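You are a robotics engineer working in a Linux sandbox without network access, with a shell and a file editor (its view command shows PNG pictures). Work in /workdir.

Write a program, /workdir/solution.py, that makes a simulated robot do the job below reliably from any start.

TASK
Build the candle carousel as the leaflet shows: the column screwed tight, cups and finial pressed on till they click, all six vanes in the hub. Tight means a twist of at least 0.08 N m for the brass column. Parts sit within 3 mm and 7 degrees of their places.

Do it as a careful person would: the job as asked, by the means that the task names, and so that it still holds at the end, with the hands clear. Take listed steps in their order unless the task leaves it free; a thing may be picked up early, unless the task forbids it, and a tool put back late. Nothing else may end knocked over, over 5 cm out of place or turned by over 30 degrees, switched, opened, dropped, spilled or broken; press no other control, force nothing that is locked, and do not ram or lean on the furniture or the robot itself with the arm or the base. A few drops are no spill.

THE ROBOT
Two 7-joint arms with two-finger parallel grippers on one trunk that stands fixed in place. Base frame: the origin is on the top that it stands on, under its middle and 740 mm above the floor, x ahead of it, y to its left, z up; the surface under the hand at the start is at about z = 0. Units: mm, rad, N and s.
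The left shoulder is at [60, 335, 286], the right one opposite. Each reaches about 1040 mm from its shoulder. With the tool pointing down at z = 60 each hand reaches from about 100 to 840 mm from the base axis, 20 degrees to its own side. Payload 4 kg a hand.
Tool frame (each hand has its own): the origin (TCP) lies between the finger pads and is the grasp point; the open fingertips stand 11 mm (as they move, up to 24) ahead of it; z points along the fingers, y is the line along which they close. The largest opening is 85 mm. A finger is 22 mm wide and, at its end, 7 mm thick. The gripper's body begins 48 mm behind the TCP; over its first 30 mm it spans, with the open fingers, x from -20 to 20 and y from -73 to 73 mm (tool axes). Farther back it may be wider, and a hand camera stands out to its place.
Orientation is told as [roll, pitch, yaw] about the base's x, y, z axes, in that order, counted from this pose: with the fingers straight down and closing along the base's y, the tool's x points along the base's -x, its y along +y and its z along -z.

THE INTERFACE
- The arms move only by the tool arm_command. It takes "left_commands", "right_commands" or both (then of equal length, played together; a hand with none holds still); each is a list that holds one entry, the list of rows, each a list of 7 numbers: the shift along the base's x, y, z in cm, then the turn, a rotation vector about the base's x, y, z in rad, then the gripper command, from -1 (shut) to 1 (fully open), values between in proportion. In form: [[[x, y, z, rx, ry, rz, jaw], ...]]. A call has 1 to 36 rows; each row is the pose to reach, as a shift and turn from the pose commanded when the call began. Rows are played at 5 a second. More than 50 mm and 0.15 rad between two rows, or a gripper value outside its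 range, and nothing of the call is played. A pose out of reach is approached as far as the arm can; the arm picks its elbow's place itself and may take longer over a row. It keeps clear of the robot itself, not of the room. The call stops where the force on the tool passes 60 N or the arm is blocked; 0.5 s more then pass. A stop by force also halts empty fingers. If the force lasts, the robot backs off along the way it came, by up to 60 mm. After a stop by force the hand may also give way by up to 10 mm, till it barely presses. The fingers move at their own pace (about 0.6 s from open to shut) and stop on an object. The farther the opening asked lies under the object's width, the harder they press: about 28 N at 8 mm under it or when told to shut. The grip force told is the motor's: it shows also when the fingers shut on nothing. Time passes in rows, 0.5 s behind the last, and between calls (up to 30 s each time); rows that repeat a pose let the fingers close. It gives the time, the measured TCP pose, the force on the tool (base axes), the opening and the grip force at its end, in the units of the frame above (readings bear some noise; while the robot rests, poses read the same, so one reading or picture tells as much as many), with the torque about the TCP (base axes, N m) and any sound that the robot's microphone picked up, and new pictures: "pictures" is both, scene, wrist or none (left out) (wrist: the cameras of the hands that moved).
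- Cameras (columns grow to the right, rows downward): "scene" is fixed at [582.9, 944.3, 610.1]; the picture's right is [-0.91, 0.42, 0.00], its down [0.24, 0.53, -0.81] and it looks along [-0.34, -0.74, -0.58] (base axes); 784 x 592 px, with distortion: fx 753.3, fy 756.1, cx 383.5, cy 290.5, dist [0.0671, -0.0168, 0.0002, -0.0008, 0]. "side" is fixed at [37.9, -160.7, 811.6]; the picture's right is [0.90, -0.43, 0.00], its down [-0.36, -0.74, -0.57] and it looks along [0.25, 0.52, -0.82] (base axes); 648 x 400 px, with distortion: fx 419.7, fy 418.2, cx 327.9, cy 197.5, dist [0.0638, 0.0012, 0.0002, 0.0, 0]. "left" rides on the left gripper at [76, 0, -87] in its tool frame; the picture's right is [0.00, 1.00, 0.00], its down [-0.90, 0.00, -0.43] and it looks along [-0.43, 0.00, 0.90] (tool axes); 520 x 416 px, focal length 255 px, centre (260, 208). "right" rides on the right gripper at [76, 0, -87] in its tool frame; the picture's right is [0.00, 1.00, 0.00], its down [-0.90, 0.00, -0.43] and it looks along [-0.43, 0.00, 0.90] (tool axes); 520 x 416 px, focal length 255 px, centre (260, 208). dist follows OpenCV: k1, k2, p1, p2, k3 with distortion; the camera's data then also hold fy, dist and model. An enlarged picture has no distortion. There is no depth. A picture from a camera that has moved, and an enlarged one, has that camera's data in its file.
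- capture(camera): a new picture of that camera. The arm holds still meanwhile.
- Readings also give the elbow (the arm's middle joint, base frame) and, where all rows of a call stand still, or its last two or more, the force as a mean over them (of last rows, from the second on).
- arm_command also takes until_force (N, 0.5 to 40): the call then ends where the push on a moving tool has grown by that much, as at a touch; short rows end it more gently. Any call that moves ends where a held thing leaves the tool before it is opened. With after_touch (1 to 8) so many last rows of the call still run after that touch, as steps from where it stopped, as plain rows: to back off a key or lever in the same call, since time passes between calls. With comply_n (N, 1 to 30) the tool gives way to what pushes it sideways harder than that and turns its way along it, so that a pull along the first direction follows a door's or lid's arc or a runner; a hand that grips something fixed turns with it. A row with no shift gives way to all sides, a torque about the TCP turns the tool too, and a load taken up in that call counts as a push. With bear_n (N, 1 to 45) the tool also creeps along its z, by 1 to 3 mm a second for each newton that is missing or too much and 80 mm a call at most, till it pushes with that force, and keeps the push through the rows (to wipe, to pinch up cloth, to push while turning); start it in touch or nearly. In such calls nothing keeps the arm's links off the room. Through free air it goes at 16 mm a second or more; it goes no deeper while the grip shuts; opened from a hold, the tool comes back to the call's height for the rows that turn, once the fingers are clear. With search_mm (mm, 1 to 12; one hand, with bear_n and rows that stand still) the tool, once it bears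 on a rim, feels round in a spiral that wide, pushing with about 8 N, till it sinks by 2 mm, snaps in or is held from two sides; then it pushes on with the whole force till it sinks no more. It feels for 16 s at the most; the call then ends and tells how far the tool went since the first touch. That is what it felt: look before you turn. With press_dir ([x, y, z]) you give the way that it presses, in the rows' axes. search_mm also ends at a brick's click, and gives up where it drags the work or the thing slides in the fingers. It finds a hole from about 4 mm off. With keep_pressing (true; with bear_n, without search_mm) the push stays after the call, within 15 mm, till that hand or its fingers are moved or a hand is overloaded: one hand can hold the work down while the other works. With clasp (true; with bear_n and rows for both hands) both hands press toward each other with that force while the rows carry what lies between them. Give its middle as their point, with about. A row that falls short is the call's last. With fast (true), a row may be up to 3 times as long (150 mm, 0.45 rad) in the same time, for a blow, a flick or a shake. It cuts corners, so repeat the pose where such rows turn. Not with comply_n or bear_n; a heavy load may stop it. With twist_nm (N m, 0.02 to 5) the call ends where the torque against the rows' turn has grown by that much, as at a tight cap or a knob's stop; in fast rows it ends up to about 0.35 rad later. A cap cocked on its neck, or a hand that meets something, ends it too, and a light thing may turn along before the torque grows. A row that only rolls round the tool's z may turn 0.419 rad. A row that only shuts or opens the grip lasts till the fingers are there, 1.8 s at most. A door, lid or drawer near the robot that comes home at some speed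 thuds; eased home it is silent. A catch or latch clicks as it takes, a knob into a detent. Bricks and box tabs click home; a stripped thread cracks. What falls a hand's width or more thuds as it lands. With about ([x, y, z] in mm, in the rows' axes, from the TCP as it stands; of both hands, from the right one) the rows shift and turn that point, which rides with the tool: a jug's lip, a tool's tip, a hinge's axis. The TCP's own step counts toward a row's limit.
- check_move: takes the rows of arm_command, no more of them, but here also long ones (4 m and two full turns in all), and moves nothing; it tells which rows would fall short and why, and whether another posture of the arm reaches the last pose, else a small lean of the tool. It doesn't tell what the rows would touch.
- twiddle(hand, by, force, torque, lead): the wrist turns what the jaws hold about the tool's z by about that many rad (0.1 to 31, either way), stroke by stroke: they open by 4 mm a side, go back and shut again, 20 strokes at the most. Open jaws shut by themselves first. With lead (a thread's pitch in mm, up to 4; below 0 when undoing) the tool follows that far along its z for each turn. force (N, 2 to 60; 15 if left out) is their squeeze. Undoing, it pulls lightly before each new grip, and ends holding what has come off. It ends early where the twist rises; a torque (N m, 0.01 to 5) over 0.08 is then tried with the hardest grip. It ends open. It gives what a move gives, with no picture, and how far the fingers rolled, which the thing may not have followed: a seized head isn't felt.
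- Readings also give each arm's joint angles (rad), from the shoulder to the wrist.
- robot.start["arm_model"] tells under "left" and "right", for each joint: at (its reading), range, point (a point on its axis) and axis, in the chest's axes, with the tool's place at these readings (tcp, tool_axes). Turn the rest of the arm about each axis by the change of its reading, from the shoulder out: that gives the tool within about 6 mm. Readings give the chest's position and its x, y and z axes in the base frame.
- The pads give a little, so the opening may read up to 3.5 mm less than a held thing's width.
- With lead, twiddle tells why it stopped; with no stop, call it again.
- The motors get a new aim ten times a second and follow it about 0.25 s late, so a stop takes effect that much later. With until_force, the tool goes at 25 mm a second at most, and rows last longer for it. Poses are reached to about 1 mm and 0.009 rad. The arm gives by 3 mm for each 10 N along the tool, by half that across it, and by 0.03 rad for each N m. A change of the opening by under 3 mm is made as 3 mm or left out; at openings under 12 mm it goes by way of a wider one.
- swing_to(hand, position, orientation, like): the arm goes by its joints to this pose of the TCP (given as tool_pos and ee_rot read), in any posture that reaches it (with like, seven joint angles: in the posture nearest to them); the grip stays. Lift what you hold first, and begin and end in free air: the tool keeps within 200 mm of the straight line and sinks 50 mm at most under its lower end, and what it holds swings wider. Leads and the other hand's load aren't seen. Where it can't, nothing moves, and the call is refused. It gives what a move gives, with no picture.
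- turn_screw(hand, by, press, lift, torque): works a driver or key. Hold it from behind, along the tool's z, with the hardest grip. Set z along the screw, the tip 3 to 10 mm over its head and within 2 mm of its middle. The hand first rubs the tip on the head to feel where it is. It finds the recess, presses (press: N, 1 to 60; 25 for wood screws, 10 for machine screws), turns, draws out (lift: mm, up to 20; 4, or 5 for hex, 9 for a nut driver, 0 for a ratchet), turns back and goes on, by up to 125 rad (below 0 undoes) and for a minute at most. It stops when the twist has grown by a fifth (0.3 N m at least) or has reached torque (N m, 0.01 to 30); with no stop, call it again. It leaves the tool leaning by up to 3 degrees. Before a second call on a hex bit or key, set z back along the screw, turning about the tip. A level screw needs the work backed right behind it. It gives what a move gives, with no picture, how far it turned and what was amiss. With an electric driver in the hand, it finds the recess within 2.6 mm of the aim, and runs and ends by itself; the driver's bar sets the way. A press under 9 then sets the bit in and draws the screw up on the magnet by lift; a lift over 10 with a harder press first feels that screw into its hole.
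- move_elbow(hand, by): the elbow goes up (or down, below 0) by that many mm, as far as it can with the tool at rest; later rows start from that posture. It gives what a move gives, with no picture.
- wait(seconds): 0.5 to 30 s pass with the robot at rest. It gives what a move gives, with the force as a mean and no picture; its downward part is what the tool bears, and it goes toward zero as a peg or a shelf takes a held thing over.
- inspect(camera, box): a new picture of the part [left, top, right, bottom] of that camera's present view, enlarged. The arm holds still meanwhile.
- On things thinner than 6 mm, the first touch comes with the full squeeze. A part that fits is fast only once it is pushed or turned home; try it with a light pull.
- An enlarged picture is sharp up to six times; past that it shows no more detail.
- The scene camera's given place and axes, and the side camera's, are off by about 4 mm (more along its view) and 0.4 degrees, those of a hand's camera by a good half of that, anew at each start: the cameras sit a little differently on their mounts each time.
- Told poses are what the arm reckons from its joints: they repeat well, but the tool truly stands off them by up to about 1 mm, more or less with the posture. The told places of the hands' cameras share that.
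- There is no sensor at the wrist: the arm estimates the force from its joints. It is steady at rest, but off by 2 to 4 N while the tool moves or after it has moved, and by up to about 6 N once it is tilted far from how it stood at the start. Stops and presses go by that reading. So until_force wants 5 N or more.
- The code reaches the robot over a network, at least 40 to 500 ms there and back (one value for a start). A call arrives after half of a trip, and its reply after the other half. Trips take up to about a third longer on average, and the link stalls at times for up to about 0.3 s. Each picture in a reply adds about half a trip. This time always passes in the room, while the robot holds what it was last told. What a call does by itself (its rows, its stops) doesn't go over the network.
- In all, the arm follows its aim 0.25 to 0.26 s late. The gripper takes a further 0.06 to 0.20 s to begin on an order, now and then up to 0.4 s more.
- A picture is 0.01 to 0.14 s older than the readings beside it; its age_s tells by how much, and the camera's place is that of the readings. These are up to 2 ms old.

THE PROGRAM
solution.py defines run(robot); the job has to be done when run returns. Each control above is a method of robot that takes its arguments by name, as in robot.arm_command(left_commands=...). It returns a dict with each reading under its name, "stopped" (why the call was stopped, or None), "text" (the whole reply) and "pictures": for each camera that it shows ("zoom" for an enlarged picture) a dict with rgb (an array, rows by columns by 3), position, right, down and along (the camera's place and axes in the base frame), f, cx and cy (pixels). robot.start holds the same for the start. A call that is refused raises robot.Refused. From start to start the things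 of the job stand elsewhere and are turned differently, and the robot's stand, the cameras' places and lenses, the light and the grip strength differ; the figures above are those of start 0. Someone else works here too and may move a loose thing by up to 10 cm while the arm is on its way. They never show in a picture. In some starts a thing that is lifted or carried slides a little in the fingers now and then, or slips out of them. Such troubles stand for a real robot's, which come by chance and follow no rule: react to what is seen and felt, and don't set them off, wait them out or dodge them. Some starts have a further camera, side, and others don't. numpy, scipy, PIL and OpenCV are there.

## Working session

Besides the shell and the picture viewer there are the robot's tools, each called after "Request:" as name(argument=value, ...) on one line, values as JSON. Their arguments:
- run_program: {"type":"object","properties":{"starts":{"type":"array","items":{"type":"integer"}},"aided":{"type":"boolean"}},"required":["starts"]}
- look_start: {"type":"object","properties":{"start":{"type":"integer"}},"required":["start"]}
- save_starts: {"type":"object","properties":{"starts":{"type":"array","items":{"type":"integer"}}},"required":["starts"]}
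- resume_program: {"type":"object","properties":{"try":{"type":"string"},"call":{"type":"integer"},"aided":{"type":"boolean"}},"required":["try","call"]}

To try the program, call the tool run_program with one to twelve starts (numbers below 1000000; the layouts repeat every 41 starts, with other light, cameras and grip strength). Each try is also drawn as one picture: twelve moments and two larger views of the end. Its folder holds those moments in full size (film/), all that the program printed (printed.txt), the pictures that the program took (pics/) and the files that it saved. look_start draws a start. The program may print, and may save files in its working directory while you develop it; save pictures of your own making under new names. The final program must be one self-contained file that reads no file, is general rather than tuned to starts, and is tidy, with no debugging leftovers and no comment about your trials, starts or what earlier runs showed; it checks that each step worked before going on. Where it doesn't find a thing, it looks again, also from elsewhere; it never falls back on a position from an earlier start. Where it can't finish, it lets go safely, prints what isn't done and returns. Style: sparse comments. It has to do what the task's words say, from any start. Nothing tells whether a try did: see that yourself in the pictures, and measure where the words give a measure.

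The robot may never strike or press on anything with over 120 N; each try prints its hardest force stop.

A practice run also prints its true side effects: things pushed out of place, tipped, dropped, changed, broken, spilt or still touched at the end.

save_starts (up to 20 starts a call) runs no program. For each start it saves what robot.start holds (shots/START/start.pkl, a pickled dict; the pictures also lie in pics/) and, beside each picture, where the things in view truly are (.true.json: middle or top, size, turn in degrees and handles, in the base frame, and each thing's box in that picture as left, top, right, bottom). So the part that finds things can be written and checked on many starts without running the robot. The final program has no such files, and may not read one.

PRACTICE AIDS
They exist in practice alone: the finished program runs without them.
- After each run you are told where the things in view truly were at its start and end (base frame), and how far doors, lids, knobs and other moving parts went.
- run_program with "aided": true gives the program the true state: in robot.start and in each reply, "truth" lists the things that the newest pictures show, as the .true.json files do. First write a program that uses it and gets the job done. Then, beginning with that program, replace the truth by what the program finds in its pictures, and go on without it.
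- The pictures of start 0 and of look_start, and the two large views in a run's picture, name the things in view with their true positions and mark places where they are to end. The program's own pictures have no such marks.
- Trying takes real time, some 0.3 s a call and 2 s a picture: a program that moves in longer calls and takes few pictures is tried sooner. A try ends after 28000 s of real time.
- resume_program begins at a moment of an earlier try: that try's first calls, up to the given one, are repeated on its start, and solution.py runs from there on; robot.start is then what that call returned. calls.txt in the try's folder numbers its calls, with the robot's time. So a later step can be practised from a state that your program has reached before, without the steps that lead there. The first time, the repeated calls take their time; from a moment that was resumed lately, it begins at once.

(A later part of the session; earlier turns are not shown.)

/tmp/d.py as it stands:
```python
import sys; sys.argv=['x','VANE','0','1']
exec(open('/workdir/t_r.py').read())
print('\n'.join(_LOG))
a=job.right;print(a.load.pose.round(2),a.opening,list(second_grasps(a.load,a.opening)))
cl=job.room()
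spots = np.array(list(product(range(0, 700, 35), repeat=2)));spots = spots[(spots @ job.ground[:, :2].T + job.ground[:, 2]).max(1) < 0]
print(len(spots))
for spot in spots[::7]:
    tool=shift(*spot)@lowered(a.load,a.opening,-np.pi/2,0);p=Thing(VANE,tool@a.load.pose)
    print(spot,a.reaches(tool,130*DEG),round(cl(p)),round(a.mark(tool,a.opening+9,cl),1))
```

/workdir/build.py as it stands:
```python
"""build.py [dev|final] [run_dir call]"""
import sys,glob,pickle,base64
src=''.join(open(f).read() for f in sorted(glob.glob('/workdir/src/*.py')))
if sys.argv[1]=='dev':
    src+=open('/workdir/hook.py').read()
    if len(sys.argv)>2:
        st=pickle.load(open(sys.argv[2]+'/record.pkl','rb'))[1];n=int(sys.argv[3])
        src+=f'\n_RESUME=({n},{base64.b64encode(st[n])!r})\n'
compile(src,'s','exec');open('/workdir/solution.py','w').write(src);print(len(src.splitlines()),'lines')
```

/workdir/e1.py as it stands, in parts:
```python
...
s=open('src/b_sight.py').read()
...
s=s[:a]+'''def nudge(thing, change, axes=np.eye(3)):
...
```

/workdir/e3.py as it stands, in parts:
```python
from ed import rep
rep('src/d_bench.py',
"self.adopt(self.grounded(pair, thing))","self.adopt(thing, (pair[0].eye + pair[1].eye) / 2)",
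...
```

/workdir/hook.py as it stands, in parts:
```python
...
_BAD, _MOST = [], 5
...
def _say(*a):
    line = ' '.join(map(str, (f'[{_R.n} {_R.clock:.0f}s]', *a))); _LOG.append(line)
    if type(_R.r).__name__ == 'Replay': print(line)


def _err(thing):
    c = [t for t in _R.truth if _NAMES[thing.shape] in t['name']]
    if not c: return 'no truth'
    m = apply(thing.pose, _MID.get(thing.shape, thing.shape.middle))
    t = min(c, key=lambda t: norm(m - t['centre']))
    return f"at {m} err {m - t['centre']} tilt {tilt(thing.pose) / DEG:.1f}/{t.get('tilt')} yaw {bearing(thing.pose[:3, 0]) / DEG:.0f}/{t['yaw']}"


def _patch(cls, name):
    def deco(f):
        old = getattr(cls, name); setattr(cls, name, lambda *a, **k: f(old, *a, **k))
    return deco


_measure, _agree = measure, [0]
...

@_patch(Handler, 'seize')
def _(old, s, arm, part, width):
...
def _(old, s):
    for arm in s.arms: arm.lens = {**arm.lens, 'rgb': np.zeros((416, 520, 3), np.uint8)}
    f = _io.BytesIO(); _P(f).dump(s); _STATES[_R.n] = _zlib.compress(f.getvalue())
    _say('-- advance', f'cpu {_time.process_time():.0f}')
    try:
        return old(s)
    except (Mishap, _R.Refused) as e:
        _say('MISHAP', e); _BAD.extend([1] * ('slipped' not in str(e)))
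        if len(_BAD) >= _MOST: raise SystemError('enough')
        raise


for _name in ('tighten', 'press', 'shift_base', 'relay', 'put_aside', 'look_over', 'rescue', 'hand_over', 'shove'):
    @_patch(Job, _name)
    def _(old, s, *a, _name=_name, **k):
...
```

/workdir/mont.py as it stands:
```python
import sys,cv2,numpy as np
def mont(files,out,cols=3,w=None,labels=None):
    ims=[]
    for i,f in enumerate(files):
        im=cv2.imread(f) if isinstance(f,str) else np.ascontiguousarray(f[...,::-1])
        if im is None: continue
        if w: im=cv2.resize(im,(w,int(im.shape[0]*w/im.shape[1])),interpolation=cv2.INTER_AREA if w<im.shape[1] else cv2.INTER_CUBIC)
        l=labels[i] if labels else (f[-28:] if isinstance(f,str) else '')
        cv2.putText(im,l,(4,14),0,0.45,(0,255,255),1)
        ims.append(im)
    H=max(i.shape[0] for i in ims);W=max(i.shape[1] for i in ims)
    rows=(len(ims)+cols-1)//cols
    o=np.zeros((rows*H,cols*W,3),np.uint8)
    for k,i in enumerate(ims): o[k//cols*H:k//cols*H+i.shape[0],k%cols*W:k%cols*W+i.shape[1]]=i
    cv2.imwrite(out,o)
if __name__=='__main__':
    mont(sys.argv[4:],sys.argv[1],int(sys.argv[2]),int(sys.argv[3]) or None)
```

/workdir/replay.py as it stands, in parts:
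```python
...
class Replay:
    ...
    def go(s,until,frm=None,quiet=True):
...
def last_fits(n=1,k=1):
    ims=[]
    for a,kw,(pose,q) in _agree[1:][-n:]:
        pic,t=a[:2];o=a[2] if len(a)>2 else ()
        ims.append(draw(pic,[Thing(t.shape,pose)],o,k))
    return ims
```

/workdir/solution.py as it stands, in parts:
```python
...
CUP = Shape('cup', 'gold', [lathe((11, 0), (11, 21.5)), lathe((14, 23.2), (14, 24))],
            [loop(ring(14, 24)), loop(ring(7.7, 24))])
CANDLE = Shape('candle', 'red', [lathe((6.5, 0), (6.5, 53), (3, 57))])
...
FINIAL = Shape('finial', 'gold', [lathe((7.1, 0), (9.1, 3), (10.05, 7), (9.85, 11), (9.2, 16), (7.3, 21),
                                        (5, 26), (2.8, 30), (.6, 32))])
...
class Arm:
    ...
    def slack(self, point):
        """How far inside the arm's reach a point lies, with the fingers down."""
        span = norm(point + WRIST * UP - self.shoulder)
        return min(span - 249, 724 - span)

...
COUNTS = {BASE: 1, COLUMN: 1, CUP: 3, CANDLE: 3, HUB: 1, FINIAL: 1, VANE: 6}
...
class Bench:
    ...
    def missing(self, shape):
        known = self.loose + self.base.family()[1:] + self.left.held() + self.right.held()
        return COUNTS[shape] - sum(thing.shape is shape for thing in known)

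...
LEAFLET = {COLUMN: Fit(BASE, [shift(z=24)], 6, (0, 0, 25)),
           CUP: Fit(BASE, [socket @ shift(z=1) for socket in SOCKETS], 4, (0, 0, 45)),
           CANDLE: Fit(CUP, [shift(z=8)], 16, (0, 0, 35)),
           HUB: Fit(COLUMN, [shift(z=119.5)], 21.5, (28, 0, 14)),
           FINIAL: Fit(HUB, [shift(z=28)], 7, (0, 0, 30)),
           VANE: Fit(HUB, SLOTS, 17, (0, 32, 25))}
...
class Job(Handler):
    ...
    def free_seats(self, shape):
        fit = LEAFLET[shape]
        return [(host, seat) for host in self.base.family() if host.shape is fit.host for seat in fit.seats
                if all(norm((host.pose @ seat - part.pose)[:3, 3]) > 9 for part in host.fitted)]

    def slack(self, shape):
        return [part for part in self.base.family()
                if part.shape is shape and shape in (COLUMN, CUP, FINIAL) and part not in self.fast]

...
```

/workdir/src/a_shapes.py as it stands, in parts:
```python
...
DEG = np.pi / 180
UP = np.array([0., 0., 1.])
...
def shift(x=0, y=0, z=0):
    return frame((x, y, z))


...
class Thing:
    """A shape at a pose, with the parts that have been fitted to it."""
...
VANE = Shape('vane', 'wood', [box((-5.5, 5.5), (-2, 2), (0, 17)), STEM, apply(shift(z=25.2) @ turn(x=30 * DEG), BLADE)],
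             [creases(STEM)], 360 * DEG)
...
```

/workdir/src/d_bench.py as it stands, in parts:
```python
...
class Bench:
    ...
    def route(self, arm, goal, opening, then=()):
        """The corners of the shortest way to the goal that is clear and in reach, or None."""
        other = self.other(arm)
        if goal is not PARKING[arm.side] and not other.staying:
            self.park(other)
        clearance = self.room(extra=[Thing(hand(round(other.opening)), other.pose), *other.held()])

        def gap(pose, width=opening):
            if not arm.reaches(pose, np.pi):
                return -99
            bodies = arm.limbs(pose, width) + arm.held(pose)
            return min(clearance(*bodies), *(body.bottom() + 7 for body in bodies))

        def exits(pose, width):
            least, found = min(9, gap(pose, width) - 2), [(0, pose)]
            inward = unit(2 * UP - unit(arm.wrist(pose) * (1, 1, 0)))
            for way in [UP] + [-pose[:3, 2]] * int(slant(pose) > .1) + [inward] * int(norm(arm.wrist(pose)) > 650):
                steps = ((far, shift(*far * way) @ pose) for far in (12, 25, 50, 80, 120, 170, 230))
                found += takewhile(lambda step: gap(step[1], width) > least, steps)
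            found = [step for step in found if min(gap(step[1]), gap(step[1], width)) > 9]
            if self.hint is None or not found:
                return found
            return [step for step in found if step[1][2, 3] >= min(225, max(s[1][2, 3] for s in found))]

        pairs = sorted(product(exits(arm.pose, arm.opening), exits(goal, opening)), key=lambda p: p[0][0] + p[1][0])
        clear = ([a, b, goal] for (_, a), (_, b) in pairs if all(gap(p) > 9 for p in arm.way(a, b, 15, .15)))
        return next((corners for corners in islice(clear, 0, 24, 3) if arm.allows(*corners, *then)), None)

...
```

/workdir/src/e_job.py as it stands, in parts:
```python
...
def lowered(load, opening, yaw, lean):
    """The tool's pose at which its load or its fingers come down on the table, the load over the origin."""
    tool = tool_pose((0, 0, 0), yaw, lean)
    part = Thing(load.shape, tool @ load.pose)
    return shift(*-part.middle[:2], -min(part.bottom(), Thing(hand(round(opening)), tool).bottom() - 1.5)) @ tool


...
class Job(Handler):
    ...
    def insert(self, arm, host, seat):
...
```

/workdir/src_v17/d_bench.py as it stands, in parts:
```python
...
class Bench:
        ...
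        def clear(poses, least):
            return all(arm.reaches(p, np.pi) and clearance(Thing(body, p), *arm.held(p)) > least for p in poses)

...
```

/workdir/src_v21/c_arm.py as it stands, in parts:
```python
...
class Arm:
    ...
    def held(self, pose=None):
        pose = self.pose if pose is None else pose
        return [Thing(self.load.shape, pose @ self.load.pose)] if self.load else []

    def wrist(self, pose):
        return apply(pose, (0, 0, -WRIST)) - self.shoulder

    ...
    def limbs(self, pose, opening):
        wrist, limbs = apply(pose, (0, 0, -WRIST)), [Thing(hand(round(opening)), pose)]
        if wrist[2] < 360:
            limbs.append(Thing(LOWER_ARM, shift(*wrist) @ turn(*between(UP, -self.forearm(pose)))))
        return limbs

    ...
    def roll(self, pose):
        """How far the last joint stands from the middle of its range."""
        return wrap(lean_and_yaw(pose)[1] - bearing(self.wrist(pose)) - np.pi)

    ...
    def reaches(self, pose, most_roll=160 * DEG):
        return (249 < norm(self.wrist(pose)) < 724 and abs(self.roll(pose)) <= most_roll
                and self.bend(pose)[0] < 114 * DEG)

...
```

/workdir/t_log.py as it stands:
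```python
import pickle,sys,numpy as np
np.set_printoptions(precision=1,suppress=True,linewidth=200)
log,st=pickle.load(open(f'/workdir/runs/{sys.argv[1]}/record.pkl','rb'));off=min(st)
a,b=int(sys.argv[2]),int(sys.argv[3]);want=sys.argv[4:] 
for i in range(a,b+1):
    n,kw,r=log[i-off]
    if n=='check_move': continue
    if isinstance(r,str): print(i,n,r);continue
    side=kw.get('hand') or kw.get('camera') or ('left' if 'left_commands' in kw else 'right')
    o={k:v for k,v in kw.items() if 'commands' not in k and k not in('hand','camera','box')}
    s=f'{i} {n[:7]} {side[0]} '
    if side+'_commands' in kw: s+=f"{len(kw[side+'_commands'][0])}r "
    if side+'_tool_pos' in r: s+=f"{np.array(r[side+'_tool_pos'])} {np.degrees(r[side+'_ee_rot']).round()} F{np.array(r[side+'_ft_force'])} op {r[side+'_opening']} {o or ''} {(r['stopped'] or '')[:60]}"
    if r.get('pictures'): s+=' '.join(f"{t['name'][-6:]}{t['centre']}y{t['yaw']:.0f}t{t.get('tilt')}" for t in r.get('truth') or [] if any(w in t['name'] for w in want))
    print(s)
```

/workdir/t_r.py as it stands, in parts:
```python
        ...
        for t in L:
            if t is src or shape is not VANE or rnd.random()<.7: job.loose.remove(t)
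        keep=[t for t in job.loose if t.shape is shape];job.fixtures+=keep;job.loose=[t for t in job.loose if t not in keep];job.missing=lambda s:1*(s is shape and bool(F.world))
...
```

```bash
cd /workdir; cat >> /tmp/d.py <<'EOF'
print('----',a.pose.round(1),job.hint)
for far in (0,12,25,50,80,120,170,230):
    for way in (UP,-a.pose[:3,2]):
        p=shift(*far*way)@a.pose;print(far,a.reaches(p,np.pi),round(norm(a.wrist(p))),round(a.roll(p)/DEG),[round(cl(b)) for b in a.limbs(p,15)+a.held(p)],end=' | ')
    print()
tool=shift(210,280)@lowered(a.load,a.opening,-np.pi/2,0)
print(job.route(a,shift(z=50)@tool,24))
EOF
python /tmp/d.py | sed -n '/^----/,$p'
```

```text
---- [[ -1.   -0.   -0.3 257.7]
 [ -0.    1.   -0.  110.6]
 [  0.3   0.   -1.   45.5]
 [  0.    0.    0.    1. ]] None
0 True 527 124 [6, 21, 11] | 0 True 527 124 [6, 21, 11] | 
12 True 528 124 [6, 21, 3] | 12 True 530 125 [8, 21, 4] | 
25 True 530 124 [11, 5] | 25 True 534 125 [12, 4] | 
50 True 535 124 [21, 21] | 50 True 542 126 [21, 21] | 
80 True 542 124 [21, 21] | 80 True 553 126 [21, 21] | 
120 True 553 124 [21, 21] | 120 True 569 127 [21, 21] | 
170 True 572 124 [21, 21] | 170 True 593 128 [21, 21] | 
230 True 598 124 [21, 21] | 230 True 626 129 [21, 21] | 
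None
```

```bash
cd /workdir; cat > /tmp/e.py <<'EOF'
import sys; sys.path.insert(0,'/workdir'); from ed import rep
rep('src/d_bench.py',
"""        def exits(pose, width):
            least, found = min(9, gap(pose, width) - 2), [(0, pose)]
""","""        def exits(pose, width, most=9):
            least, found = min(most, gap(pose, width) - 2), [(0, pose)]
""",
"""        pairs = sorted(product(exits(arm.pose, arm.opening), exits(goal, opening)), key=lambda p: p[0][0] + p[1][0])
""","""        starts = exits(arm.pose, arm.opening) or exits(arm.pose, arm.opening, -2)
        pairs = sorted(product(starts, exits(goal, opening)), key=lambda pair: pair[0][0] + pair[1][0])
""")
rep('t_r.py',"if t is src or shape is not VANE or rnd.random()<.7:","if t is src or shape is not VANE or rnd.random()<.9:")
EOF
python /tmp/e.py; (timeout 550 python t_r.py VANE 13 50 > tmp/o1.txt 2>&1 &); timeout 200 python t_r.py CANDLE 0 12;timeout 200 python t_r.py CUP 0 12;  timeout 200 python t_r.py HUB 0 9; timeout 200 python t_r.py COLUMN 0 6; grep -v " ok " tmp/o1.txt; grep -c " ok " tmp/o1.txt; grep shove tmp/o1.txt
```

```text
0 rest 1 [492. 371.] gap 1 ok 3s PICK left t0 l0 y175 | PUT base t0 d-0.0 l0 | PICK left t90 l7 y166 | PUT candle t90 d0.3 l7 | PICK left t90 l37 y180 | PUT candle t3 d-0.0 l49 | PICK left t0 l0 y-170
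1 rest 1 [500. 406.] gap 4 ok 8s PICK left t0 l0 y175 | PUT base t0 d-0.0 l0 | shove x x x x x x x | PICK right t90 l37 y-140 | PUT candle t3 d0.0 l50 | PICK left t0 l0 y-160
2 rest 0 [495. 316.] gap 13 ok 2s PICK left t0 l0 y175 | PUT base t0 d-0.0 l0 | PICK left t0 l0 y-179
3 rest 0 [435. 358.] gap 21 ok 2s PICK left t0 l0 y175 | PUT base t0 d-0.0 l0 | PICK left t0 l0 y-175
4 rest 1 [479. 374.] gap 7 ok 3s PICK left t0 l0 y175 | PUT base t0 d-0.0 l0 | PICK left t90 l7 y170 | PUT candle t90 d0.3 l7 | PICK left t90 l37 y180 | PUT candle t3 d-0.0 l49 | PICK left t0 l0 y-170
5 rest 1 [480. 350.] gap 14 ok 3s PICK left t0 l0 y175 | PUT base t0 d-0.0 l0 | PICK left t90 l37 y-160 | PUT candle t3 d0.0 l50 | PICK left t0 l0 y-170
6 rest 1 [464. 398.] gap 21 ok 3s PICK left t0 l0 y175 | PUT base t0 d-0.0 l0 | PICK left t90 l37 y-90 | PUT candle t3 d0.0 l50 | PICK left t0 l0 y-170
7 rest 1 [491. 368.] gap 7 ok 4s PICK left t0 l0 y175 | PUT base t0 d-0.0 l0 | PICK left t90 l7 y102 | PUT candle t90 d0.3 l7 | PICK left t90 l37 y-90 | PUT candle t3 d-0.0 l49 | PICK left t0 l0 y180
8 rest 0 [468. 391.] gap 21 ok 2s PICK left t0 l0 y175 | PUT base t0 d-0.0 l0 | PICK left t0 l0 y-167
9 rest 1 [494. 424.] gap 4 ok 3s PICK left t0 l0 y175 | PUT base t0 d-0.0 l0 | PICK left t90 l37 y-73 | PUT candle t3 d7.5 l50 | PICK left t0 l0 y-170
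10 rest 1 [407. 325.] gap 11 ok 3s PICK left t0 l0 y175 | PUT base t0 d-0.0 l0 | PICK left t90 l45 y-89 | PUT candle t0 d-0.0 l45 | PICK left t0 l0 y180
11 rest 0 [514. 418.] gap 6 ok 2s PICK left t0 l0 y175 | PUT base t0 d-0.0 l0 | PICK left t0 l0 y-167
0 rest 1 [467. 436.] gap 21 ok 5s PICK left t0 l0 y175 | PUT base t0 d-0.0 l0 | PICK left t180 l45 y-79 | PUT cup t90 d0.0 l45 | PICK left t83 l30 y120 | PUT cup t8 d-0.0 l45 | PICK left t0 l10 y175
1 rest 1 [349. 361.] gap 21 ok 5s PICK left t0 l0 y175 | PUT base t0 d-0.0 l0 | PICK left t180 l45 y-125 | PUT cup t90 d0.0 l45 | PICK left t83 l45 y120 | PUT cup t0 d0.0 l38 | PICK left t0 l10 y-155
2 rest 0 [419. 387.] gap 21 ok 2s PICK left t0 l0 y175 | PUT base t0 d-0.0 l0 | PICK left t0 l10 y-170
3 rest 0 [471. 525.] gap 21 ok 2s PICK left t0 l0 y175 | PUT base t0 d-0.0 l0 | PICK left t0 l10 y-152
4 rest 2 [428. 400.] gap 21 ok 5s PICK left t0 l0 y175 | PUT base t0 d-0.0 l0 | PICK right t83 l30 y-116 | PUT cup t8 d0.0 l45 | PICK left t0 l10 y-160
5 rest 2 [376. 369.] gap 21 ok 3s PICK left t0 l0 y175 | PUT base t0 d-0.0 l0 | PICK left t83 l37 y-158 | PUT cup t0 d0.0 l45 | PICK left t0 l10 y-160
6 rest 1 [416. 374.] gap 21 ok 5s PICK left t0 l0 y175 | PUT base t0 d-0.0 l0 | PICK left t180 l45 y-114 | PUT cup t90 d0.0 l45 | PICK left t83 l37 y90 | PUT cup t0 d-0.0 l45 | PICK left t0 l10 y-175
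7 rest 1 [464. 409.] gap 21 ok 5s PICK left t0 l0 y175 | PUT base t0 d-0.0 l0 | PICK left t180 l45 y-93 | PUT cup t90 d0.0 l45 | PICK left t83 l15 y120 | PUT cup t15 d0.0 l53 | PICK left t0 l10 y-165
8 rest 0 [488. 481.] gap 21 ok 2s PICK left t0 l0 y175 | PUT base t0 d-0.0 l0 | PICK left t0 l10 y-157
9 rest 2 [356. 457.] gap 21 ok 3s PICK left t0 l0 y175 | PUT base t0 d-0.0 l0 | PICK left t83 l45 y107 | PUT cup t0 d-0.0 l38 | PICK left t0 l10 y-160
10 rest 2 [386. 428.] gap 21 ok 5s PICK left t0 l0 y175 | PUT base t0 d-0.0 l0 | PICK right t83 l30 y-154 | PUT cup t8 d0.0 l45 | PICK left t0 l10 y180
11 rest 0 [301. 354.] gap 13 ok 2s PICK left t0 l0 y175 | PUT base t0 d-0.0 l0 | PICK left t0 l10 y-91
0 rest 2 [276. 492.] gap 21 ok 3s PICK left t0 l0 y175 | PUT base t0 d-0.0 l0 | PICK left t153 l45 y146 | PUT hub t55 d-0.0 l53 | PICK left t0 l0 y-150
1 rest 1 [231. 445.] gap 21 ok 3s PICK left t0 l0 y175 | PUT base t0 d-0.0 l0 | PICK left t90 l7 y-140 | PUT hub t53 d0.0 l45 | PICK left t0 l0 y-160
2 rest 2 [243. 387.] gap 21 ok 4s PICK left t0 l0 y175 | PUT base t0 d-0.0 l0 | PICK right t153 l45 y-119 | PUT hub t55 d0.0 l53 | PICK left t0 l0 y-160
3 rest 2 [277. 462.] gap 21 ok 3s PICK left t0 l0 y175 | PUT base t0 d-0.0 l0 | PICK left t153 l45 y-142 | PUT hub t55 d0.0 l53 | PICK left t0 l0 y-160
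4 rest 2 [345. 437.] gap 21 ok 4s PICK left t0 l0 y175 | PUT base t0 d-0.0 l0 | PICK right t153 l30 y-116 | PUT hub t90 d0.0 l33 | PICK left t90 l37 y-60 | PUT hub t7 d-0.0 l45 | PICK left t0 l0 y-170
5 rest 2 [224. 431.] gap 21 ok 2s PICK left t0 l0 y175 | PUT base t0 d-0.0 l0 | PICK left t153 l45 y-160 | PUT hub t55 d-0.0 l53 | PICK left t0 l0 y-170
6 rest 1 [199. 475.] gap 21 ok 8s PICK left t0 l0 y175 | PUT base t0 d-0.0 l0 | PICK right t90 l52 y-90 | PUT hub t0 d1.6 l38 | PICK left t0 l0 y180
7 rest 2 [261. 431.] gap 21 ok 3s PICK left t0 l0 y175 | PUT base t0 d-0.0 l0 | PICK left t153 l45 y-78 | PUT hub t55 d0.0 l53 | PICK left t0 l0 y-160
8 rest 2 [235. 457.] gap 21 ok 2s PICK left t0 l0 y175 | PUT base t0 d-0.0 l0 | PICK left t153 l45 y-137 | PUT hub t55 d0.0 l53 | PICK left t0 l0 y-160
0 rest 1 [421. 309.] gap 8 ok 2s PICK left t94 l37 y67 | PUT column t3 d-0.0 l53 | PICK left t0 l0 y180
1 rest 0 [414. 263.] gap 21 ok 0s PICK left t0 l0 y170
2 rest 1 [334. 295.] gap 6 ok 3s shove x x x x x x x | PICK left t94 l37 y-70 | PUT column t3 d-0.0 l53 | PICK left t0 l0 y180
3 rest 1 [376. 348.] gap 10 ok 3s shove x x x x x x x | PICK left t94 l37 y115 | PUT column t3 d0.0 l53 | PICK left t0 l0 y180
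4 rest 1 [444. 331.] gap 11 ok 2s PICK left t94 l7 y170 | PUT column t90 d0.0 l4 | PICK left t94 l37 y-120 | PUT column t3 d-0.0 l53 | PICK left t0 l0 y-170
5 rest 1 [401. 341.] gap 1 ok 2s PICK left t94 l0 y-160 | PUT column t90 d0.0 l4 | PICK left t94 l45 y150 | PUT column t3 d0.0 l46 | PICK left t0 l0 y-160
37
13 rest 2 [202.  95.] gap 1 ok 2s shove x x x x x x x | PICK right t133 l0 y-55  [296.2 187.  230.1] slants 66 66 shifte
```

```bash
cd /workdir; cat > /tmp/e.py <<'EOF'
import sys; sys.path.insert(0,'/workdir'); from ed import rep
rep('hook.py',
"""        if len(_BAD) >= _MOST: raise SystemError('enough')
""","""        if len(_BAD) >= _MOST:
            sh = next(sh for sh in LEAFLET if s.free_seats(sh) or s.slack(sh))
            if sh not in (CUP, CANDLE, FINIAL): raise SystemError('enough')
            _say('SKIP', sh.name); _BAD.clear(); LEAFLET.pop(sh); s.target = None
            COUNTS[sh] -= s.missing(sh)
""",
"""@_patch(Handler, 'seize')""","""@_patch(Job, 'verify')
def _(old, s, *a):
    old(s, *a); _BAD.clear()


@_patch(Handler, 'seize')""")
EOF
python /tmp/e.py; python build.py dev; echo "_DROPS = {'column':[.5],'cup':[.5,.3],'candle':[.5,.3],'hub':[.6],'finial':[.6],'vane':[.5,.5]}; _MOST=4" >> solution.py
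```

```text
2013 lines
```

Request:
run_program(starts=[4,15,22,9], aided=true)

```text
start 4: the program ran to its end; ended at 1622 s after 1037 calls; force stops 0; side effects: carousel vane is still touched; picture: runs/021_start4/film.png
truly, at the start (base frame, mm): carousel base middle [332.0, 268.0, 15.0], turned -145.0 degrees; chime candle middle [587.0, 453.0, 36.0], turned -135.0 degrees; chime candle middle [555.0, 421.0, 36.0], turned -135.0 degrees; chime candle middle [523.0, 389.0, 36.0], turned -135.0 degrees; fan hub middle [188.0, 460.0, 18.0], turned -148.0 degrees; fan vane middle [90.0, 215.0, 24.0], turned -45.0 degrees; fan vane middle [51.0, 176.0, 24.0], turned -45.0 degrees; fan vane middle [12.0, 137.0, 24.0], turned -45.0 degrees; fan vane middle [206.0, 98.0, 24.0], turned -45.0 degrees; fan vane middle [167.0, 59.0, 24.0], turned -45.0 degrees; fan vane middle [128.0, 20.0, 24.0], turned -45.0 degrees; brass column middle [460.0, 342.0, 71.0], turned -103.0 degrees; brass cup middle [286.0, 398.0, 12.0], turned -166.0 degrees; brass cup middle [402.0, 453.0, 12.0], turned -114.0 degrees; brass cup middle [519.0, 459.0, 12.0], turned -127.0 degrees; flame finial middle [276.0, 456.0, 16.0], turned -101.0 degrees
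truly, at the end (base frame, mm): carousel base middle [330.0, 248.0, 15.0], turned -114.0 degrees; chime candle middle [324.0, 303.0, 54.0], turned 101.0 degrees; chime candle middle [284.0, 215.0, 54.0], turned 97.0 degrees; chime candle middle [381.0, 225.0, 54.0], turned 14.0 degrees; fan hub middle [330.0, 248.0, 157.0], turned 150.0 degrees; fan vane middle [378.0, 220.0, 162.0], turned -30.0 degrees; fan vane middle [282.0, 276.0, 161.0], turned 150.0 degrees; fan vane middle [194.0, 194.0, 10.0], turned 158.0 degrees; fan vane middle [229.0, 196.0, 218.0], turned 84.0 degrees; fan vane middle [282.0, 220.0, 162.0], turned -150.0 degrees; fan vane middle [378.0, 275.0, 161.0], turned 30.0 degrees; brass column middle [330.0, 248.0, 91.0], turned -85.0 degrees; brass cup middle [381.0, 224.0, 27.0], turned 149.0 degrees; brass cup middle [324.0, 303.0, 27.0], turned -39.0 degrees; brass cup middle [284.0, 215.0, 27.0], turned -77.0 degrees; flame finial middle [330.0, 248.0, 182.0], turned -139.0 degrees
the cup slipped out of the fingers
the candle slipped out of the fingers
the candle slipped out of the fingers
the hub slipped out of the fingers
the finial slipped out of the fingers
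the vane slipped out of the fingers
the vane did not go in
the vane slipped out of the fingers
the hands could not pass the vane on
the hands could not pass the vane on
the hands could not pass the vane on
enough

start 15: the program ran to its end; ended at 1710 s after 1167 calls; force stops 0; side effects: none; picture: runs/021_start15/film.png
truly, at the start (base frame, mm): carousel base middle [300.0, 278.0, 15.0], turned -132.0 degrees; chime candle middle [587.0, 453.0, 36.0], turned -135.0 degrees; chime candle middle [555.0, 421.0, 36.0], turned -135.0 degrees; chime candle middle [523.0, 389.0, 36.0], turned -135.0 degrees; fan hub middle [279.0, 481.0, 18.0], turned -147.0 degrees; fan vane middle [89.0, 215.0, 24.0], turned -45.0 degrees; fan vane middle [51.0, 176.0, 24.0], turned -45.0 degrees; fan vane middle [12.0, 137.0, 24.0], turned -45.0 degrees; fan vane middle [206.0, 98.0, 24.0], turned -45.0 degrees; fan vane middle [167.0, 59.0, 24.0], turned -45.0 degrees; fan vane middle [128.0, 20.0, 24.0], turned -45.0 degrees; brass column middle [452.0, 388.0, 71.0], turned -118.0 degrees; brass cup middle [232.0, 391.0, 12.0], turned -154.0 degrees; brass cup middle [430.0, 308.0, 12.0], turned -152.0 degrees; brass cup middle [392.0, 440.0, 12.0], turned -155.0 degrees; flame finial middle [307.0, 543.0, 16.0], turned -158.0 degrees
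truly, at the end (base frame, mm): carousel base middle [330.0, 248.0, 15.0], turned -112.0 degrees; chime candle middle [323.0, 303.0, 54.0], turned 162.0 degrees; chime candle middle [382.0, 227.0, 54.0], turned -18.0 degrees; chime candle middle [286.0, 214.0, 54.0], turned -108.0 degrees; fan hub middle [331.0, 248.0, 157.0], turned 152.0 degrees; fan vane middle [380.0, 222.0, 161.0], turned -28.0 degrees; fan vane middle [333.0, 193.0, 164.0], turned -88.0 degrees; fan vane middle [328.0, 304.0, 159.0], turned 92.0 degrees; fan vane middle [282.0, 274.0, 162.0], turned 152.0 degrees; fan vane middle [378.0, 278.0, 159.0], turned 32.0 degrees; fan vane middle [284.0, 219.0, 164.0], turned -148.0 degrees; brass column middle [330.0, 248.0, 91.0], turned -121.0 degrees; brass cup middle [323.0, 303.0, 27.0], turned 84.0 degrees; brass cup middle [382.0, 227.0, 27.0], turned -154.0 degrees; brass cup middle [286.0, 214.0, 27.0], turned 52.0 degrees; flame finial middle [331.0, 249.0, 182.0], turned -117.0 degrees
the candle slipped out of the fingers
the candle slipped out of the fingers
the hub slipped out of the fingers
the finial slipped out of the fingers
the vane slipped out of the fingers
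the vane slipped out of the fingers
the carousel is built

start 22: the program ran to its end; ended at 1921 s after 1401 calls; force stops 0; side effects: carousel vane is still touched; picture: runs/021_start22/film.png
truly, at the start (base frame, mm): carousel base middle [323.0, 252.0, 15.0], turned -114.0 degrees; chime candle middle [587.0, 453.0, 36.0], turned -135.0 degrees; chime candle middle [555.0, 421.0, 36.0], turned -135.0 degrees; chime candle middle [523.0, 389.0, 36.0], turned -135.0 degrees; fan hub middle [328.0, 467.0, 18.0], turned -162.0 degrees; fan vane middle [89.0, 215.0, 24.0], turned -45.0 degrees; fan vane middle [51.0, 176.0, 24.0], turned -45.0 degrees; fan vane middle [12.0, 137.0, 24.0], turned -45.0 degrees; fan vane middle [206.0, 98.0, 24.0], turned -45.0 degrees; fan vane middle [167.0, 59.0, 24.0], turned -45.0 degrees; fan vane middle [128.0, 20.0, 24.0], turned -45.0 degrees; brass column middle [485.0, 312.0, 71.0], turned -114.0 degrees; brass cup middle [246.0, 411.0, 12.0], turned -117.0 degrees; brass cup middle [421.0, 347.0, 12.0], turned -136.0 degrees; brass cup middle [438.0, 481.0, 12.0], turned -158.0 degrees; flame finial middle [501.0, 469.0, 16.0], turned -135.0 degrees
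truly, at the end (base frame, mm): carousel base middle [336.0, 248.0, 15.0], turned -1.0 degrees; chime candle middle [288.0, 221.0, 54.0], turned -85.0 degrees; chime candle middle [350.0, 287.0, 27.0], turned 125.0 degrees; chime candle middle [337.0, 304.0, 54.0], turned 64.0 degrees; fan hub middle [337.0, 248.0, 157.0], turned 152.0 degrees; fan vane middle [422.0, 267.0, 218.0], turned 3.0 degrees; fan vane middle [335.0, 304.0, 159.0], turned 92.0 degrees; fan vane middle [386.0, 223.0, 162.0], turned -28.0 degrees; fan vane middle [287.0, 275.0, 161.0], turned 152.0 degrees; fan vane middle [384.0, 278.0, 159.0], turned 32.0 degrees; fan vane middle [290.0, 219.0, 164.0], turned -148.0 degrees; brass column middle [336.0, 248.0, 91.0], turned -8.0 degrees; brass cup middle [337.0, 304.0, 27.0], turned -46.0 degrees; brass cup middle [385.0, 220.0, 27.0], turned -112.0 degrees; brass cup middle [288.0, 220.0, 27.0], turned 32.0 degrees; flame finial middle [337.0, 250.0, 182.0], turned -23.0 degrees
the cup slipped out of the fingers
the cup slipped out of the fingers
the cup slipped out of the fingers
the candle slipped out of the fingers
the candle is not where it was
the candle is not where it was
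the candle is not where it was
the candle is not where it was
it found no way there; nothing moved
the candle is not where it was
the hub slipped out of the fingers
the finial slipped out of the fingers
the vane slipped out of the fingers
the vane slipped out of the fingers
the vane slipped out of the fingers
the hands could not pass the vane on
the hands could not pass the vane on
the hands could not pass the vane on
enough

start 9: the program ran to its end; ended at 1334 s after 863 calls; force stops 0; side effects: carousel vane is still touched; picture: runs/021_start9/film.png
truly, at the start (base frame, mm): carousel base middle [281.0, 242.0, 15.0], turned -103.0 degrees; chime candle middle [587.0, 453.0, 36.0], turned -135.0 degrees; chime candle middle [555.0, 421.0, 36.0], turned -135.0 degrees; chime candle middle [523.0, 389.0, 36.0], turned -135.0 degrees; fan hub middle [196.0, 443.0, 18.0], turned -133.0 degrees; fan vane middle [89.0, 215.0, 24.0], turned -45.0 degrees; fan vane middle [51.0, 176.0, 24.0], turned -45.0 degrees; fan vane middle [12.0, 137.0, 24.0], turned -45.0 degrees; fan vane middle [206.0, 98.0, 24.0], turned -45.0 degrees; fan vane middle [167.0, 59.0, 24.0], turned -45.0 degrees; fan vane middle [128.0, 20.0, 24.0], turned -45.0 degrees; brass column middle [474.0, 300.0, 71.0], turned -165.0 degrees; brass cup middle [257.0, 416.0, 12.0], turned -114.0 degrees; brass cup middle [434.0, 487.0, 12.0], turned -132.0 degrees; brass cup middle [455.0, 391.0, 12.0], turned -141.0 degrees; flame finial middle [399.0, 440.0, 16.0], turned -110.0 degrees
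truly, at the end (base frame, mm): carousel base middle [314.0, 223.0, 15.0], turned -113.0 degrees; chime candle middle [269.0, 189.0, 54.0], turned -77.0 degrees; chime candle middle [307.0, 278.0, 54.0], turned 124.0 degrees; chime candle middle [365.0, 201.0, 54.0], turned -19.0 degrees; fan hub middle [314.0, 223.0, 157.0], turned 155.0 degrees; fan vane middle [146.0, 249.0, 11.0], turned -68.0 degrees; fan vane middle [318.0, 167.0, 161.0], turned -86.0 degrees; fan vane middle [310.0, 278.0, 161.0], turned 94.0 degrees; fan vane middle [429.0, 64.0, 287.0], turned 10.0 degrees; fan vane middle [364.0, 199.0, 161.0], turned -25.0 degrees; fan vane middle [264.0, 246.0, 162.0], turned 155.0 degrees; brass column middle [314.0, 223.0, 91.0], turned 171.0 degrees; brass cup middle [366.0, 201.0, 27.0], turned -147.0 degrees; brass cup middle [269.0, 189.0, 27.0], turned 75.0 degrees; brass cup middle [307.0, 278.0, 27.0], turned -63.0 degrees; flame finial middle [314.0, 223.0, 182.0], turned -152.0 degrees
the column slipped out of the fingers
the candle slipped out of the fingers
the finial slipped out of the fingers
the vane slipped out of the fingers
the vane slipped out of the fingers
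the hands could not pass the vane on
the hands could not pass the vane on
the right arm was stopped: stopped in row 4 (right hand): the arm was blocked; the commanded pose is now the measured one
enough
```

```bash
cd /workdir; f(){ grep -v "check_move\|advance\|heard\|move_elbow\|feel off\|confirm base" runs/$1/log.txt | cut -c1-175; }; f 021_start4 | sed -n '/DROP vane/,$p'
```

```text
[691 1111s] DROP vane at [171.7 182.4 162.1]
[692 1115s] MISHAP the vane slipped out of the fingers
[692 1115s] LOOK_OVER
[699 1122s]   view right [172.8 194.8 255. ]
[705 1125s]   view right [272.6 195.  255.4]
[712 1131s]   STRAY vane 0.58 bottom 0.4 up [ 0.2 -1.   0. ] at [195.8 195.8  11. ] err [-0.2  0.8  1. ] tilt 89.6/90 yaw 158/158.0
[714 1131s] PICK right vane [179.9 124.7   8. ] tilt 2 lean 2 yaw -45
[718 1146s]   confirm vane 0.78 at [207.4  97.3  24.1] err [ 1.4 -0.7  0.1] tilt 2.0/2 yaw -45/-45.0
[730 1162s]   load vane 0.56 moved [0.5 0.4 0.1] at [302.6 188.9 204.1] err [-0.4 -0.1  1.1] tilt 1.5/1 yaw -146/-147.0 op 3.9
[730 1162s]   confirm hub 0.67 at [330.2 247.5 157. ] err [0.2 0.5 0. ] tilt 0.8/1 yaw -29/152.0
[736 1173s] stopped arm_command stopped in row 8 (right hand): the force on the tool changed by as much as was asked; the 
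[742 1181s] stopped arm_command stopped in row 7 (right hand): the force on the tool changed by as much as was asked; the 
[748 1189s] stopped arm_command stopped in row 6 (right hand): the force on the tool changed by as much as was asked; the 
[754 1197s] stopped arm_command stopped in row 8 (right hand): the force on the tool changed by as much as was asked; the 
[760 1205s] stopped arm_command stopped in row 8 (right hand): the force on the tool changed by as much as was asked; the 
[763 1210s] stopped arm_command stopped in row 7 (right hand): the force on the tool changed by as much as was asked; the 
[769 1218s] stopped arm_command stopped in row 7 (right hand): the force on the tool changed by as much as was asked; the 
[771 1220s] MISHAP the vane did not go in
[772 1220s] DROP vane at [298.  244.8 242.1]
[773 1223s] MISHAP the vane slipped out of the fingers
[773 1223s] LOOK_OVER
[779 1229s]   view right [234.7 278.  255. ]
[785 1231s]   view right [234.2 177.4 254.8]
[792 1237s]   STRAY vane 0.46 bottom 1.0 up [ 0.2 -1.   0. ] at [237.4 264.8  11.5] err [ 1.4 -0.2  1.5] tilt 89.5/90 yaw 60/61.0
[794 1237s] PICK right vane [140.9  85.7   8. ] tilt 2 lean 2 yaw -45
[798 1252s]   confirm vane 0.82 at [168.2  58.4  24.1] err [ 1.2 -0.6  0.1] tilt 2.0/2 yaw -45/-45.0
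[813 1272s]   load vane 0.56 moved [-0.  -0.1  0.1] at [300.6 190.6 203.9] err [-0.4 -0.4 -0.1] tilt 0.7/1 yaw -148/-149.0 op 3.9
[813 1272s]   confirm hub 0.62 at [330.2 248.  157. ] err [ 0.2 -0.   0. ] tilt 1.2/1 yaw -31/150.0
[820 1284s]   confirm vane 0.62 at [281.3 220.7 162.6] err [ 0.3 -0.3  1.6] tilt 1.1/3 yaw -151/-151.0
[822 1284s] PICK right vane [101.8  46.7   8. ] tilt 2 lean 2 yaw 135
[828 1293s]   confirm vane 0.84 at [128.6  20.5  24.1] err [0.6 0.5 0.1] tilt 2.0/2 yaw -45/-45.0
[840 1310s]   load vane 0.62 moved [-0.4  0.6 -0.1] at [393.3 246.3 203.1] err [ 0.3 -0.7  0.1] tilt 1.1/2 yaw 29/29.0 op 3.9
[840 1310s]   confirm hub 0.53 at [329.6 247.9 157. ] err [-0.4 -0.1  0. ] tilt 0.5/0 yaw -31/148.0
[850 1326s]   confirm vane 0.81 at [378.8 275.4 162.1] err [0.8 0.4 1.1] tilt 0.6/2 yaw 30/30.0
[850 1326s] RESCUE vane
[853 1331s] PICK left vane [235. 225.   3.] tilt 90 lean 37 yaw 60
[860 1348s]   confirm vane 0.60 at [236.3 264.8  10.3] err [ 0.3 -0.2  0.3] tilt 89.9/90 yaw 61/61.0
[870 1363s]   got 15.6
[870 1363s] HAND_OVER   
[870 1363s] MISHAP the hands could not pass the vane on
[870 1363s] PUT_ASIDE 
[871 1363s] PUT vane [350.  455.   28.6] tilt 90 drop 0.0 lean 0
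[878 1382s] LOOK_OVER
[886 1395s]   view left [318.  487.3 255. ]
[892 1398s]   view left [367.4 401.6 254.7]
[899 1404s]   STRAY vane 0.46 bottom 0.3 up [ 0.2 -1.  -0. ] at [358.6 445.4  12.2] err [-0.4  0.4  2.2] tilt 91.0/90 yaw 77/77.0
[899 1404s] RESCUE vane
[900 1404s] PICK left vane [367.9 406.2   3. ] tilt 90 lean 0 yaw 167
[904 1417s]   confirm vane 0.77 at [359.3 445.8  10.1] err [0.3 0.8 0.1] tilt 90.0/90 yaw 77/77.0
[911 1429s] stopped arm_command stopped in row 5 (left hand): the force on the tool changed by as much as was asked; the c
[914 1432s]   got 11.1
[914 1432s] HAND_OVER   
[924 1446s] MISHAP the hands could not pass the vane on
[924 1446s] PUT_ASIDE 
[928 1450s] PUT vane [455.  455.   15.7] tilt 90 drop 0.0 lean 0
[933 1464s] LOOK_OVER
[941 1476s]   view left [423.6 487.1 255. ]
[948 1480s]   view left [473.9 400.9 254.4]
[955 1488s]   STRAY vane 0.57 bottom 1.0 up [ 0.2 -1.  -0. ] at [452.6 439.8  12.3] err [-0.4 -0.2  2.3] tilt 90.1/90 yaw -15/-15.0
[955 1488s] RESCUE vane
[956 1488s] PICK left vane [413.7 431.7   3. ] tilt 90 lean 0 yaw -105
[960 1498s]   confirm vane 0.76 at [453.6 439.6  10.2] err [ 0.6 -0.4  0.2] tilt 89.9/90 yaw -15/-15.0
[967 1510s] stopped arm_command stopped in row 7 (left hand): the force on the tool changed by as much as was asked; the c
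[970 1514s]   got 11.1
[970 1514s] HAND_OVER   
[983 1538s] MISHAP the hands could not pass the vane on
[983 1538s] PUT_ASIDE 
[987 1544s] PUT vane [455.  455.   15.7] tilt 90 drop -0.0 lean 0
[993 1560s] LOOK_OVER
[1001 1572s]   view left [423.4 486.8 255. ]
[1008 1575s]   view left [509.6 437.1 254.6]
[1015 1583s]   STRAY vane 0.62 bottom -0.3 up [ 0.2 -1.   0. ] at [455.9 460.3  10.5] err [-0.1 -0.7  0.5] tilt 89.5/90 yaw 177/177.0
[1015 1583s] RESCUE vane
[1016 1583s] PICK left vane [492.7 475.7   3. ] tilt 90 lean 0 yaw -93
[1020 1593s]   confirm vane 0.78 at [455.8 460.8  10.1] err [-0.2 -0.2  0.1] tilt 90.0/90 yaw 177/177.0
[1024 1602s] stopped arm_command stopped in row 7 (left hand): the force on the tool changed by as much as was asked; the c
[1027 1605s]   got 11.1
[1027 1605s] HAND_OVER   
[1037 1621s] MISHAP the hands could not pass the vane on
[1037 1621s] END
```

View /workdir/runs/021_start4/film.png

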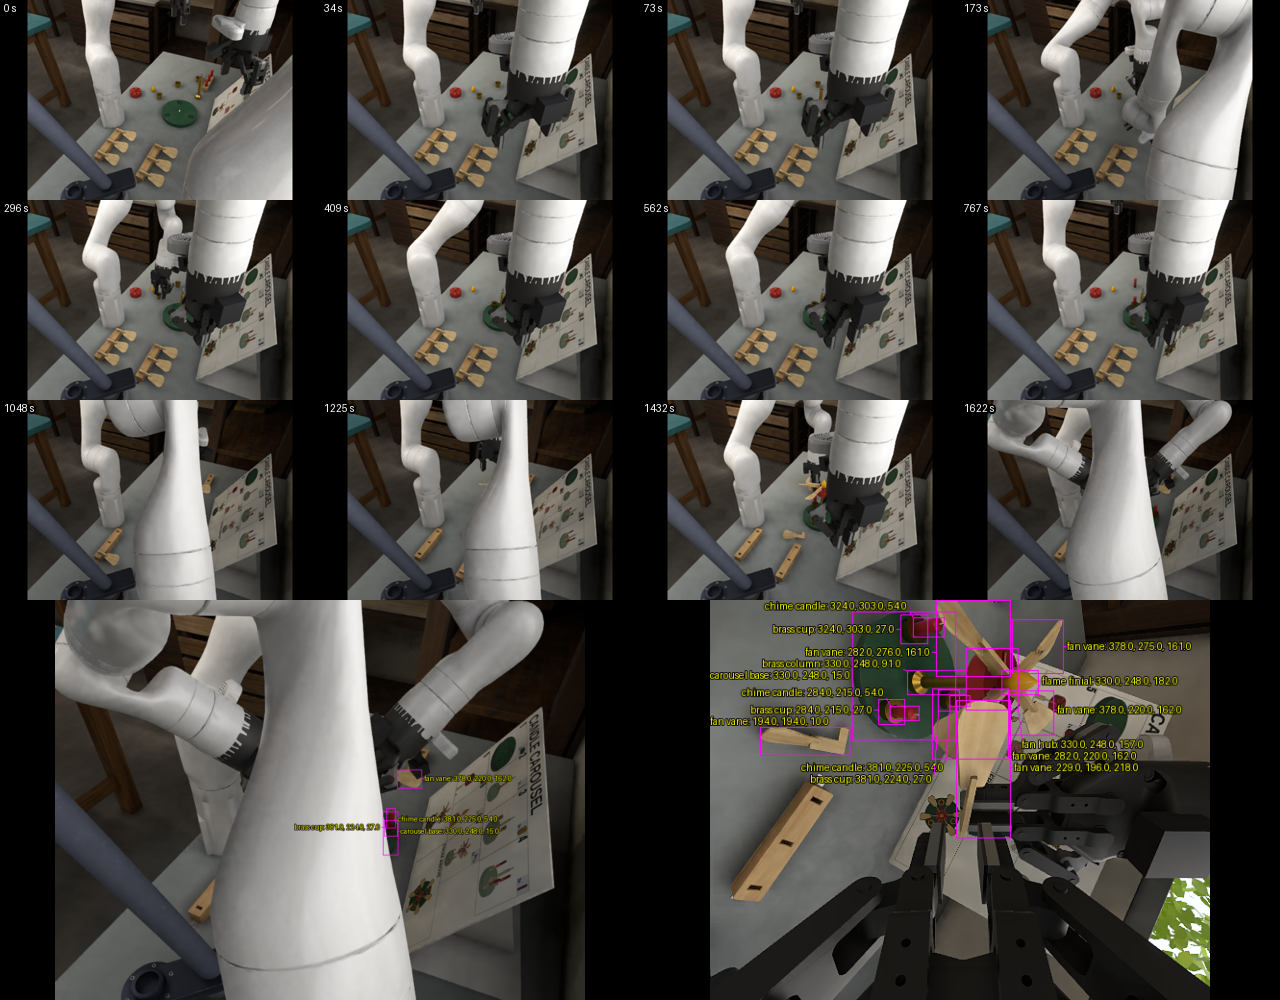

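```bash
cd /workdir; cat > /tmp/d.py <<'EOF'
exec(open('/workdir/replay.py').read())
R=Replay('021_start4');ims=[]
for n,frm in ((925,899),(984,955),(1038,1015)):
    job=R.go(n,frm)
    a,kw,(pose,q)=_agree[-1];print(n,q,_err(Thing(VANE,pose)),_err(job.left.held()[0]) if job.left.load else '')
    ims+=[cv2.resize(i,(640,512)) for i in last_fits(1)]
job=R.go(731,712);ims+=[cv2.resize(i,(640,512)) for i in last_fits(1)]
mont(ims,'tmp/a.png',2)
EOF
python /tmp/d.py; python t_log.py 021_start4 728 745 hub | cut -c1-200
```

```text
728 arm_com r 17r [327.  204.8 230.4] [  -1.   -2. -147.] F[-1.   1.3 -1. ] op 3.9  
729 inspect r an hub[330.0, 247.0, 157.0]y152t1
730 inspect r an hub[330.0, 247.0, 157.0]y152t1
731 arm_com r 4r [307.4 233.7 231.2] [  -1.   -1. -149.] F[-0.8 -1.   0.5] op 3.9  
732 arm_com r 7r [308.1 232.6 208.5] [  -0.   -1. -149.] F[-2.  -0.1  1.1] op 3.9 {'until_force': 10} 
733 arm_com r 2r [307.7 233.9 209.3] [  -0.   -1. -149.] F[-1.9  0.9  0.6] op 3.9  
734 arm_com r 2r [308.1 233.1 209.7] [  -0.   -1. -149.] F[-0.7  0.6 -0.4] op 3.9  
735 arm_com r 2r [307.7 233.4 209.3] [  -1.   -1. -149.] F[-1.2  0.7  0.4] op 3.9  
736 arm_com r 15r [307.7 233.5 205.5] [  -1.   -1. -149.] F[-1.3  1.5  0.9] op 3.9 {'until_force': 8} stopped in row 8 (right hand): the force on the tool changed
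737 arm_com r 2r [307.9 233.6 208.7] [   0.   -1. -149.] F[-1.6  0.6  0. ] op 3.9  
738 arm_com r 2r [308.8 232.6 210. ] [  -0.   -1. -149.] F[-2.5  0.   0.1] op 3.9  
739 arm_com r 2r [309.8 233.5 208.5] [  -1.   -1. -149.] F[-2.2  1.4 -1.1] op 3.9  
740 arm_com r 2r [309.7 233.5 209.5] [  -1.   -1. -149.] F[-2.6  1.4 -0.2] op 3.9  
741 arm_com r 2r [308.8 233.6 208.3] [  -0.   -1. -149.] F[-2.   1.3  0.4] op 3.9  
742 arm_com r 15r [308.6 233.5 205.6] [  -0.   -1. -149.] F[-1.2 -0.5  0.8] op 3.9 {'until_force': 8} stopped in row 7 (right hand): the force on the tool changed
743 arm_com r 2r [309.5 233.  209.5] [  -1.   -1. -149.] F[-0.8  0.2 -0.3] op 3.9  
744 arm_com r 2r [309.  234.1 208.8] [  -1.   -1. -149.] F[-0.3  0.1 -1.8] op 3.9  
745 arm_com r 2r [308.2 235.3 208.7] [  -1.   -1. -149.] F[-1.5 -1.4 -1. ] op 3.9  Traceback (most recent call last):
  File "/tmp/d.py", line 4, in <module>
    job=R.go(n,frm)
  File "<string>", line 49, in go
  File "<string>", line 46, in state
KeyError: 899
```

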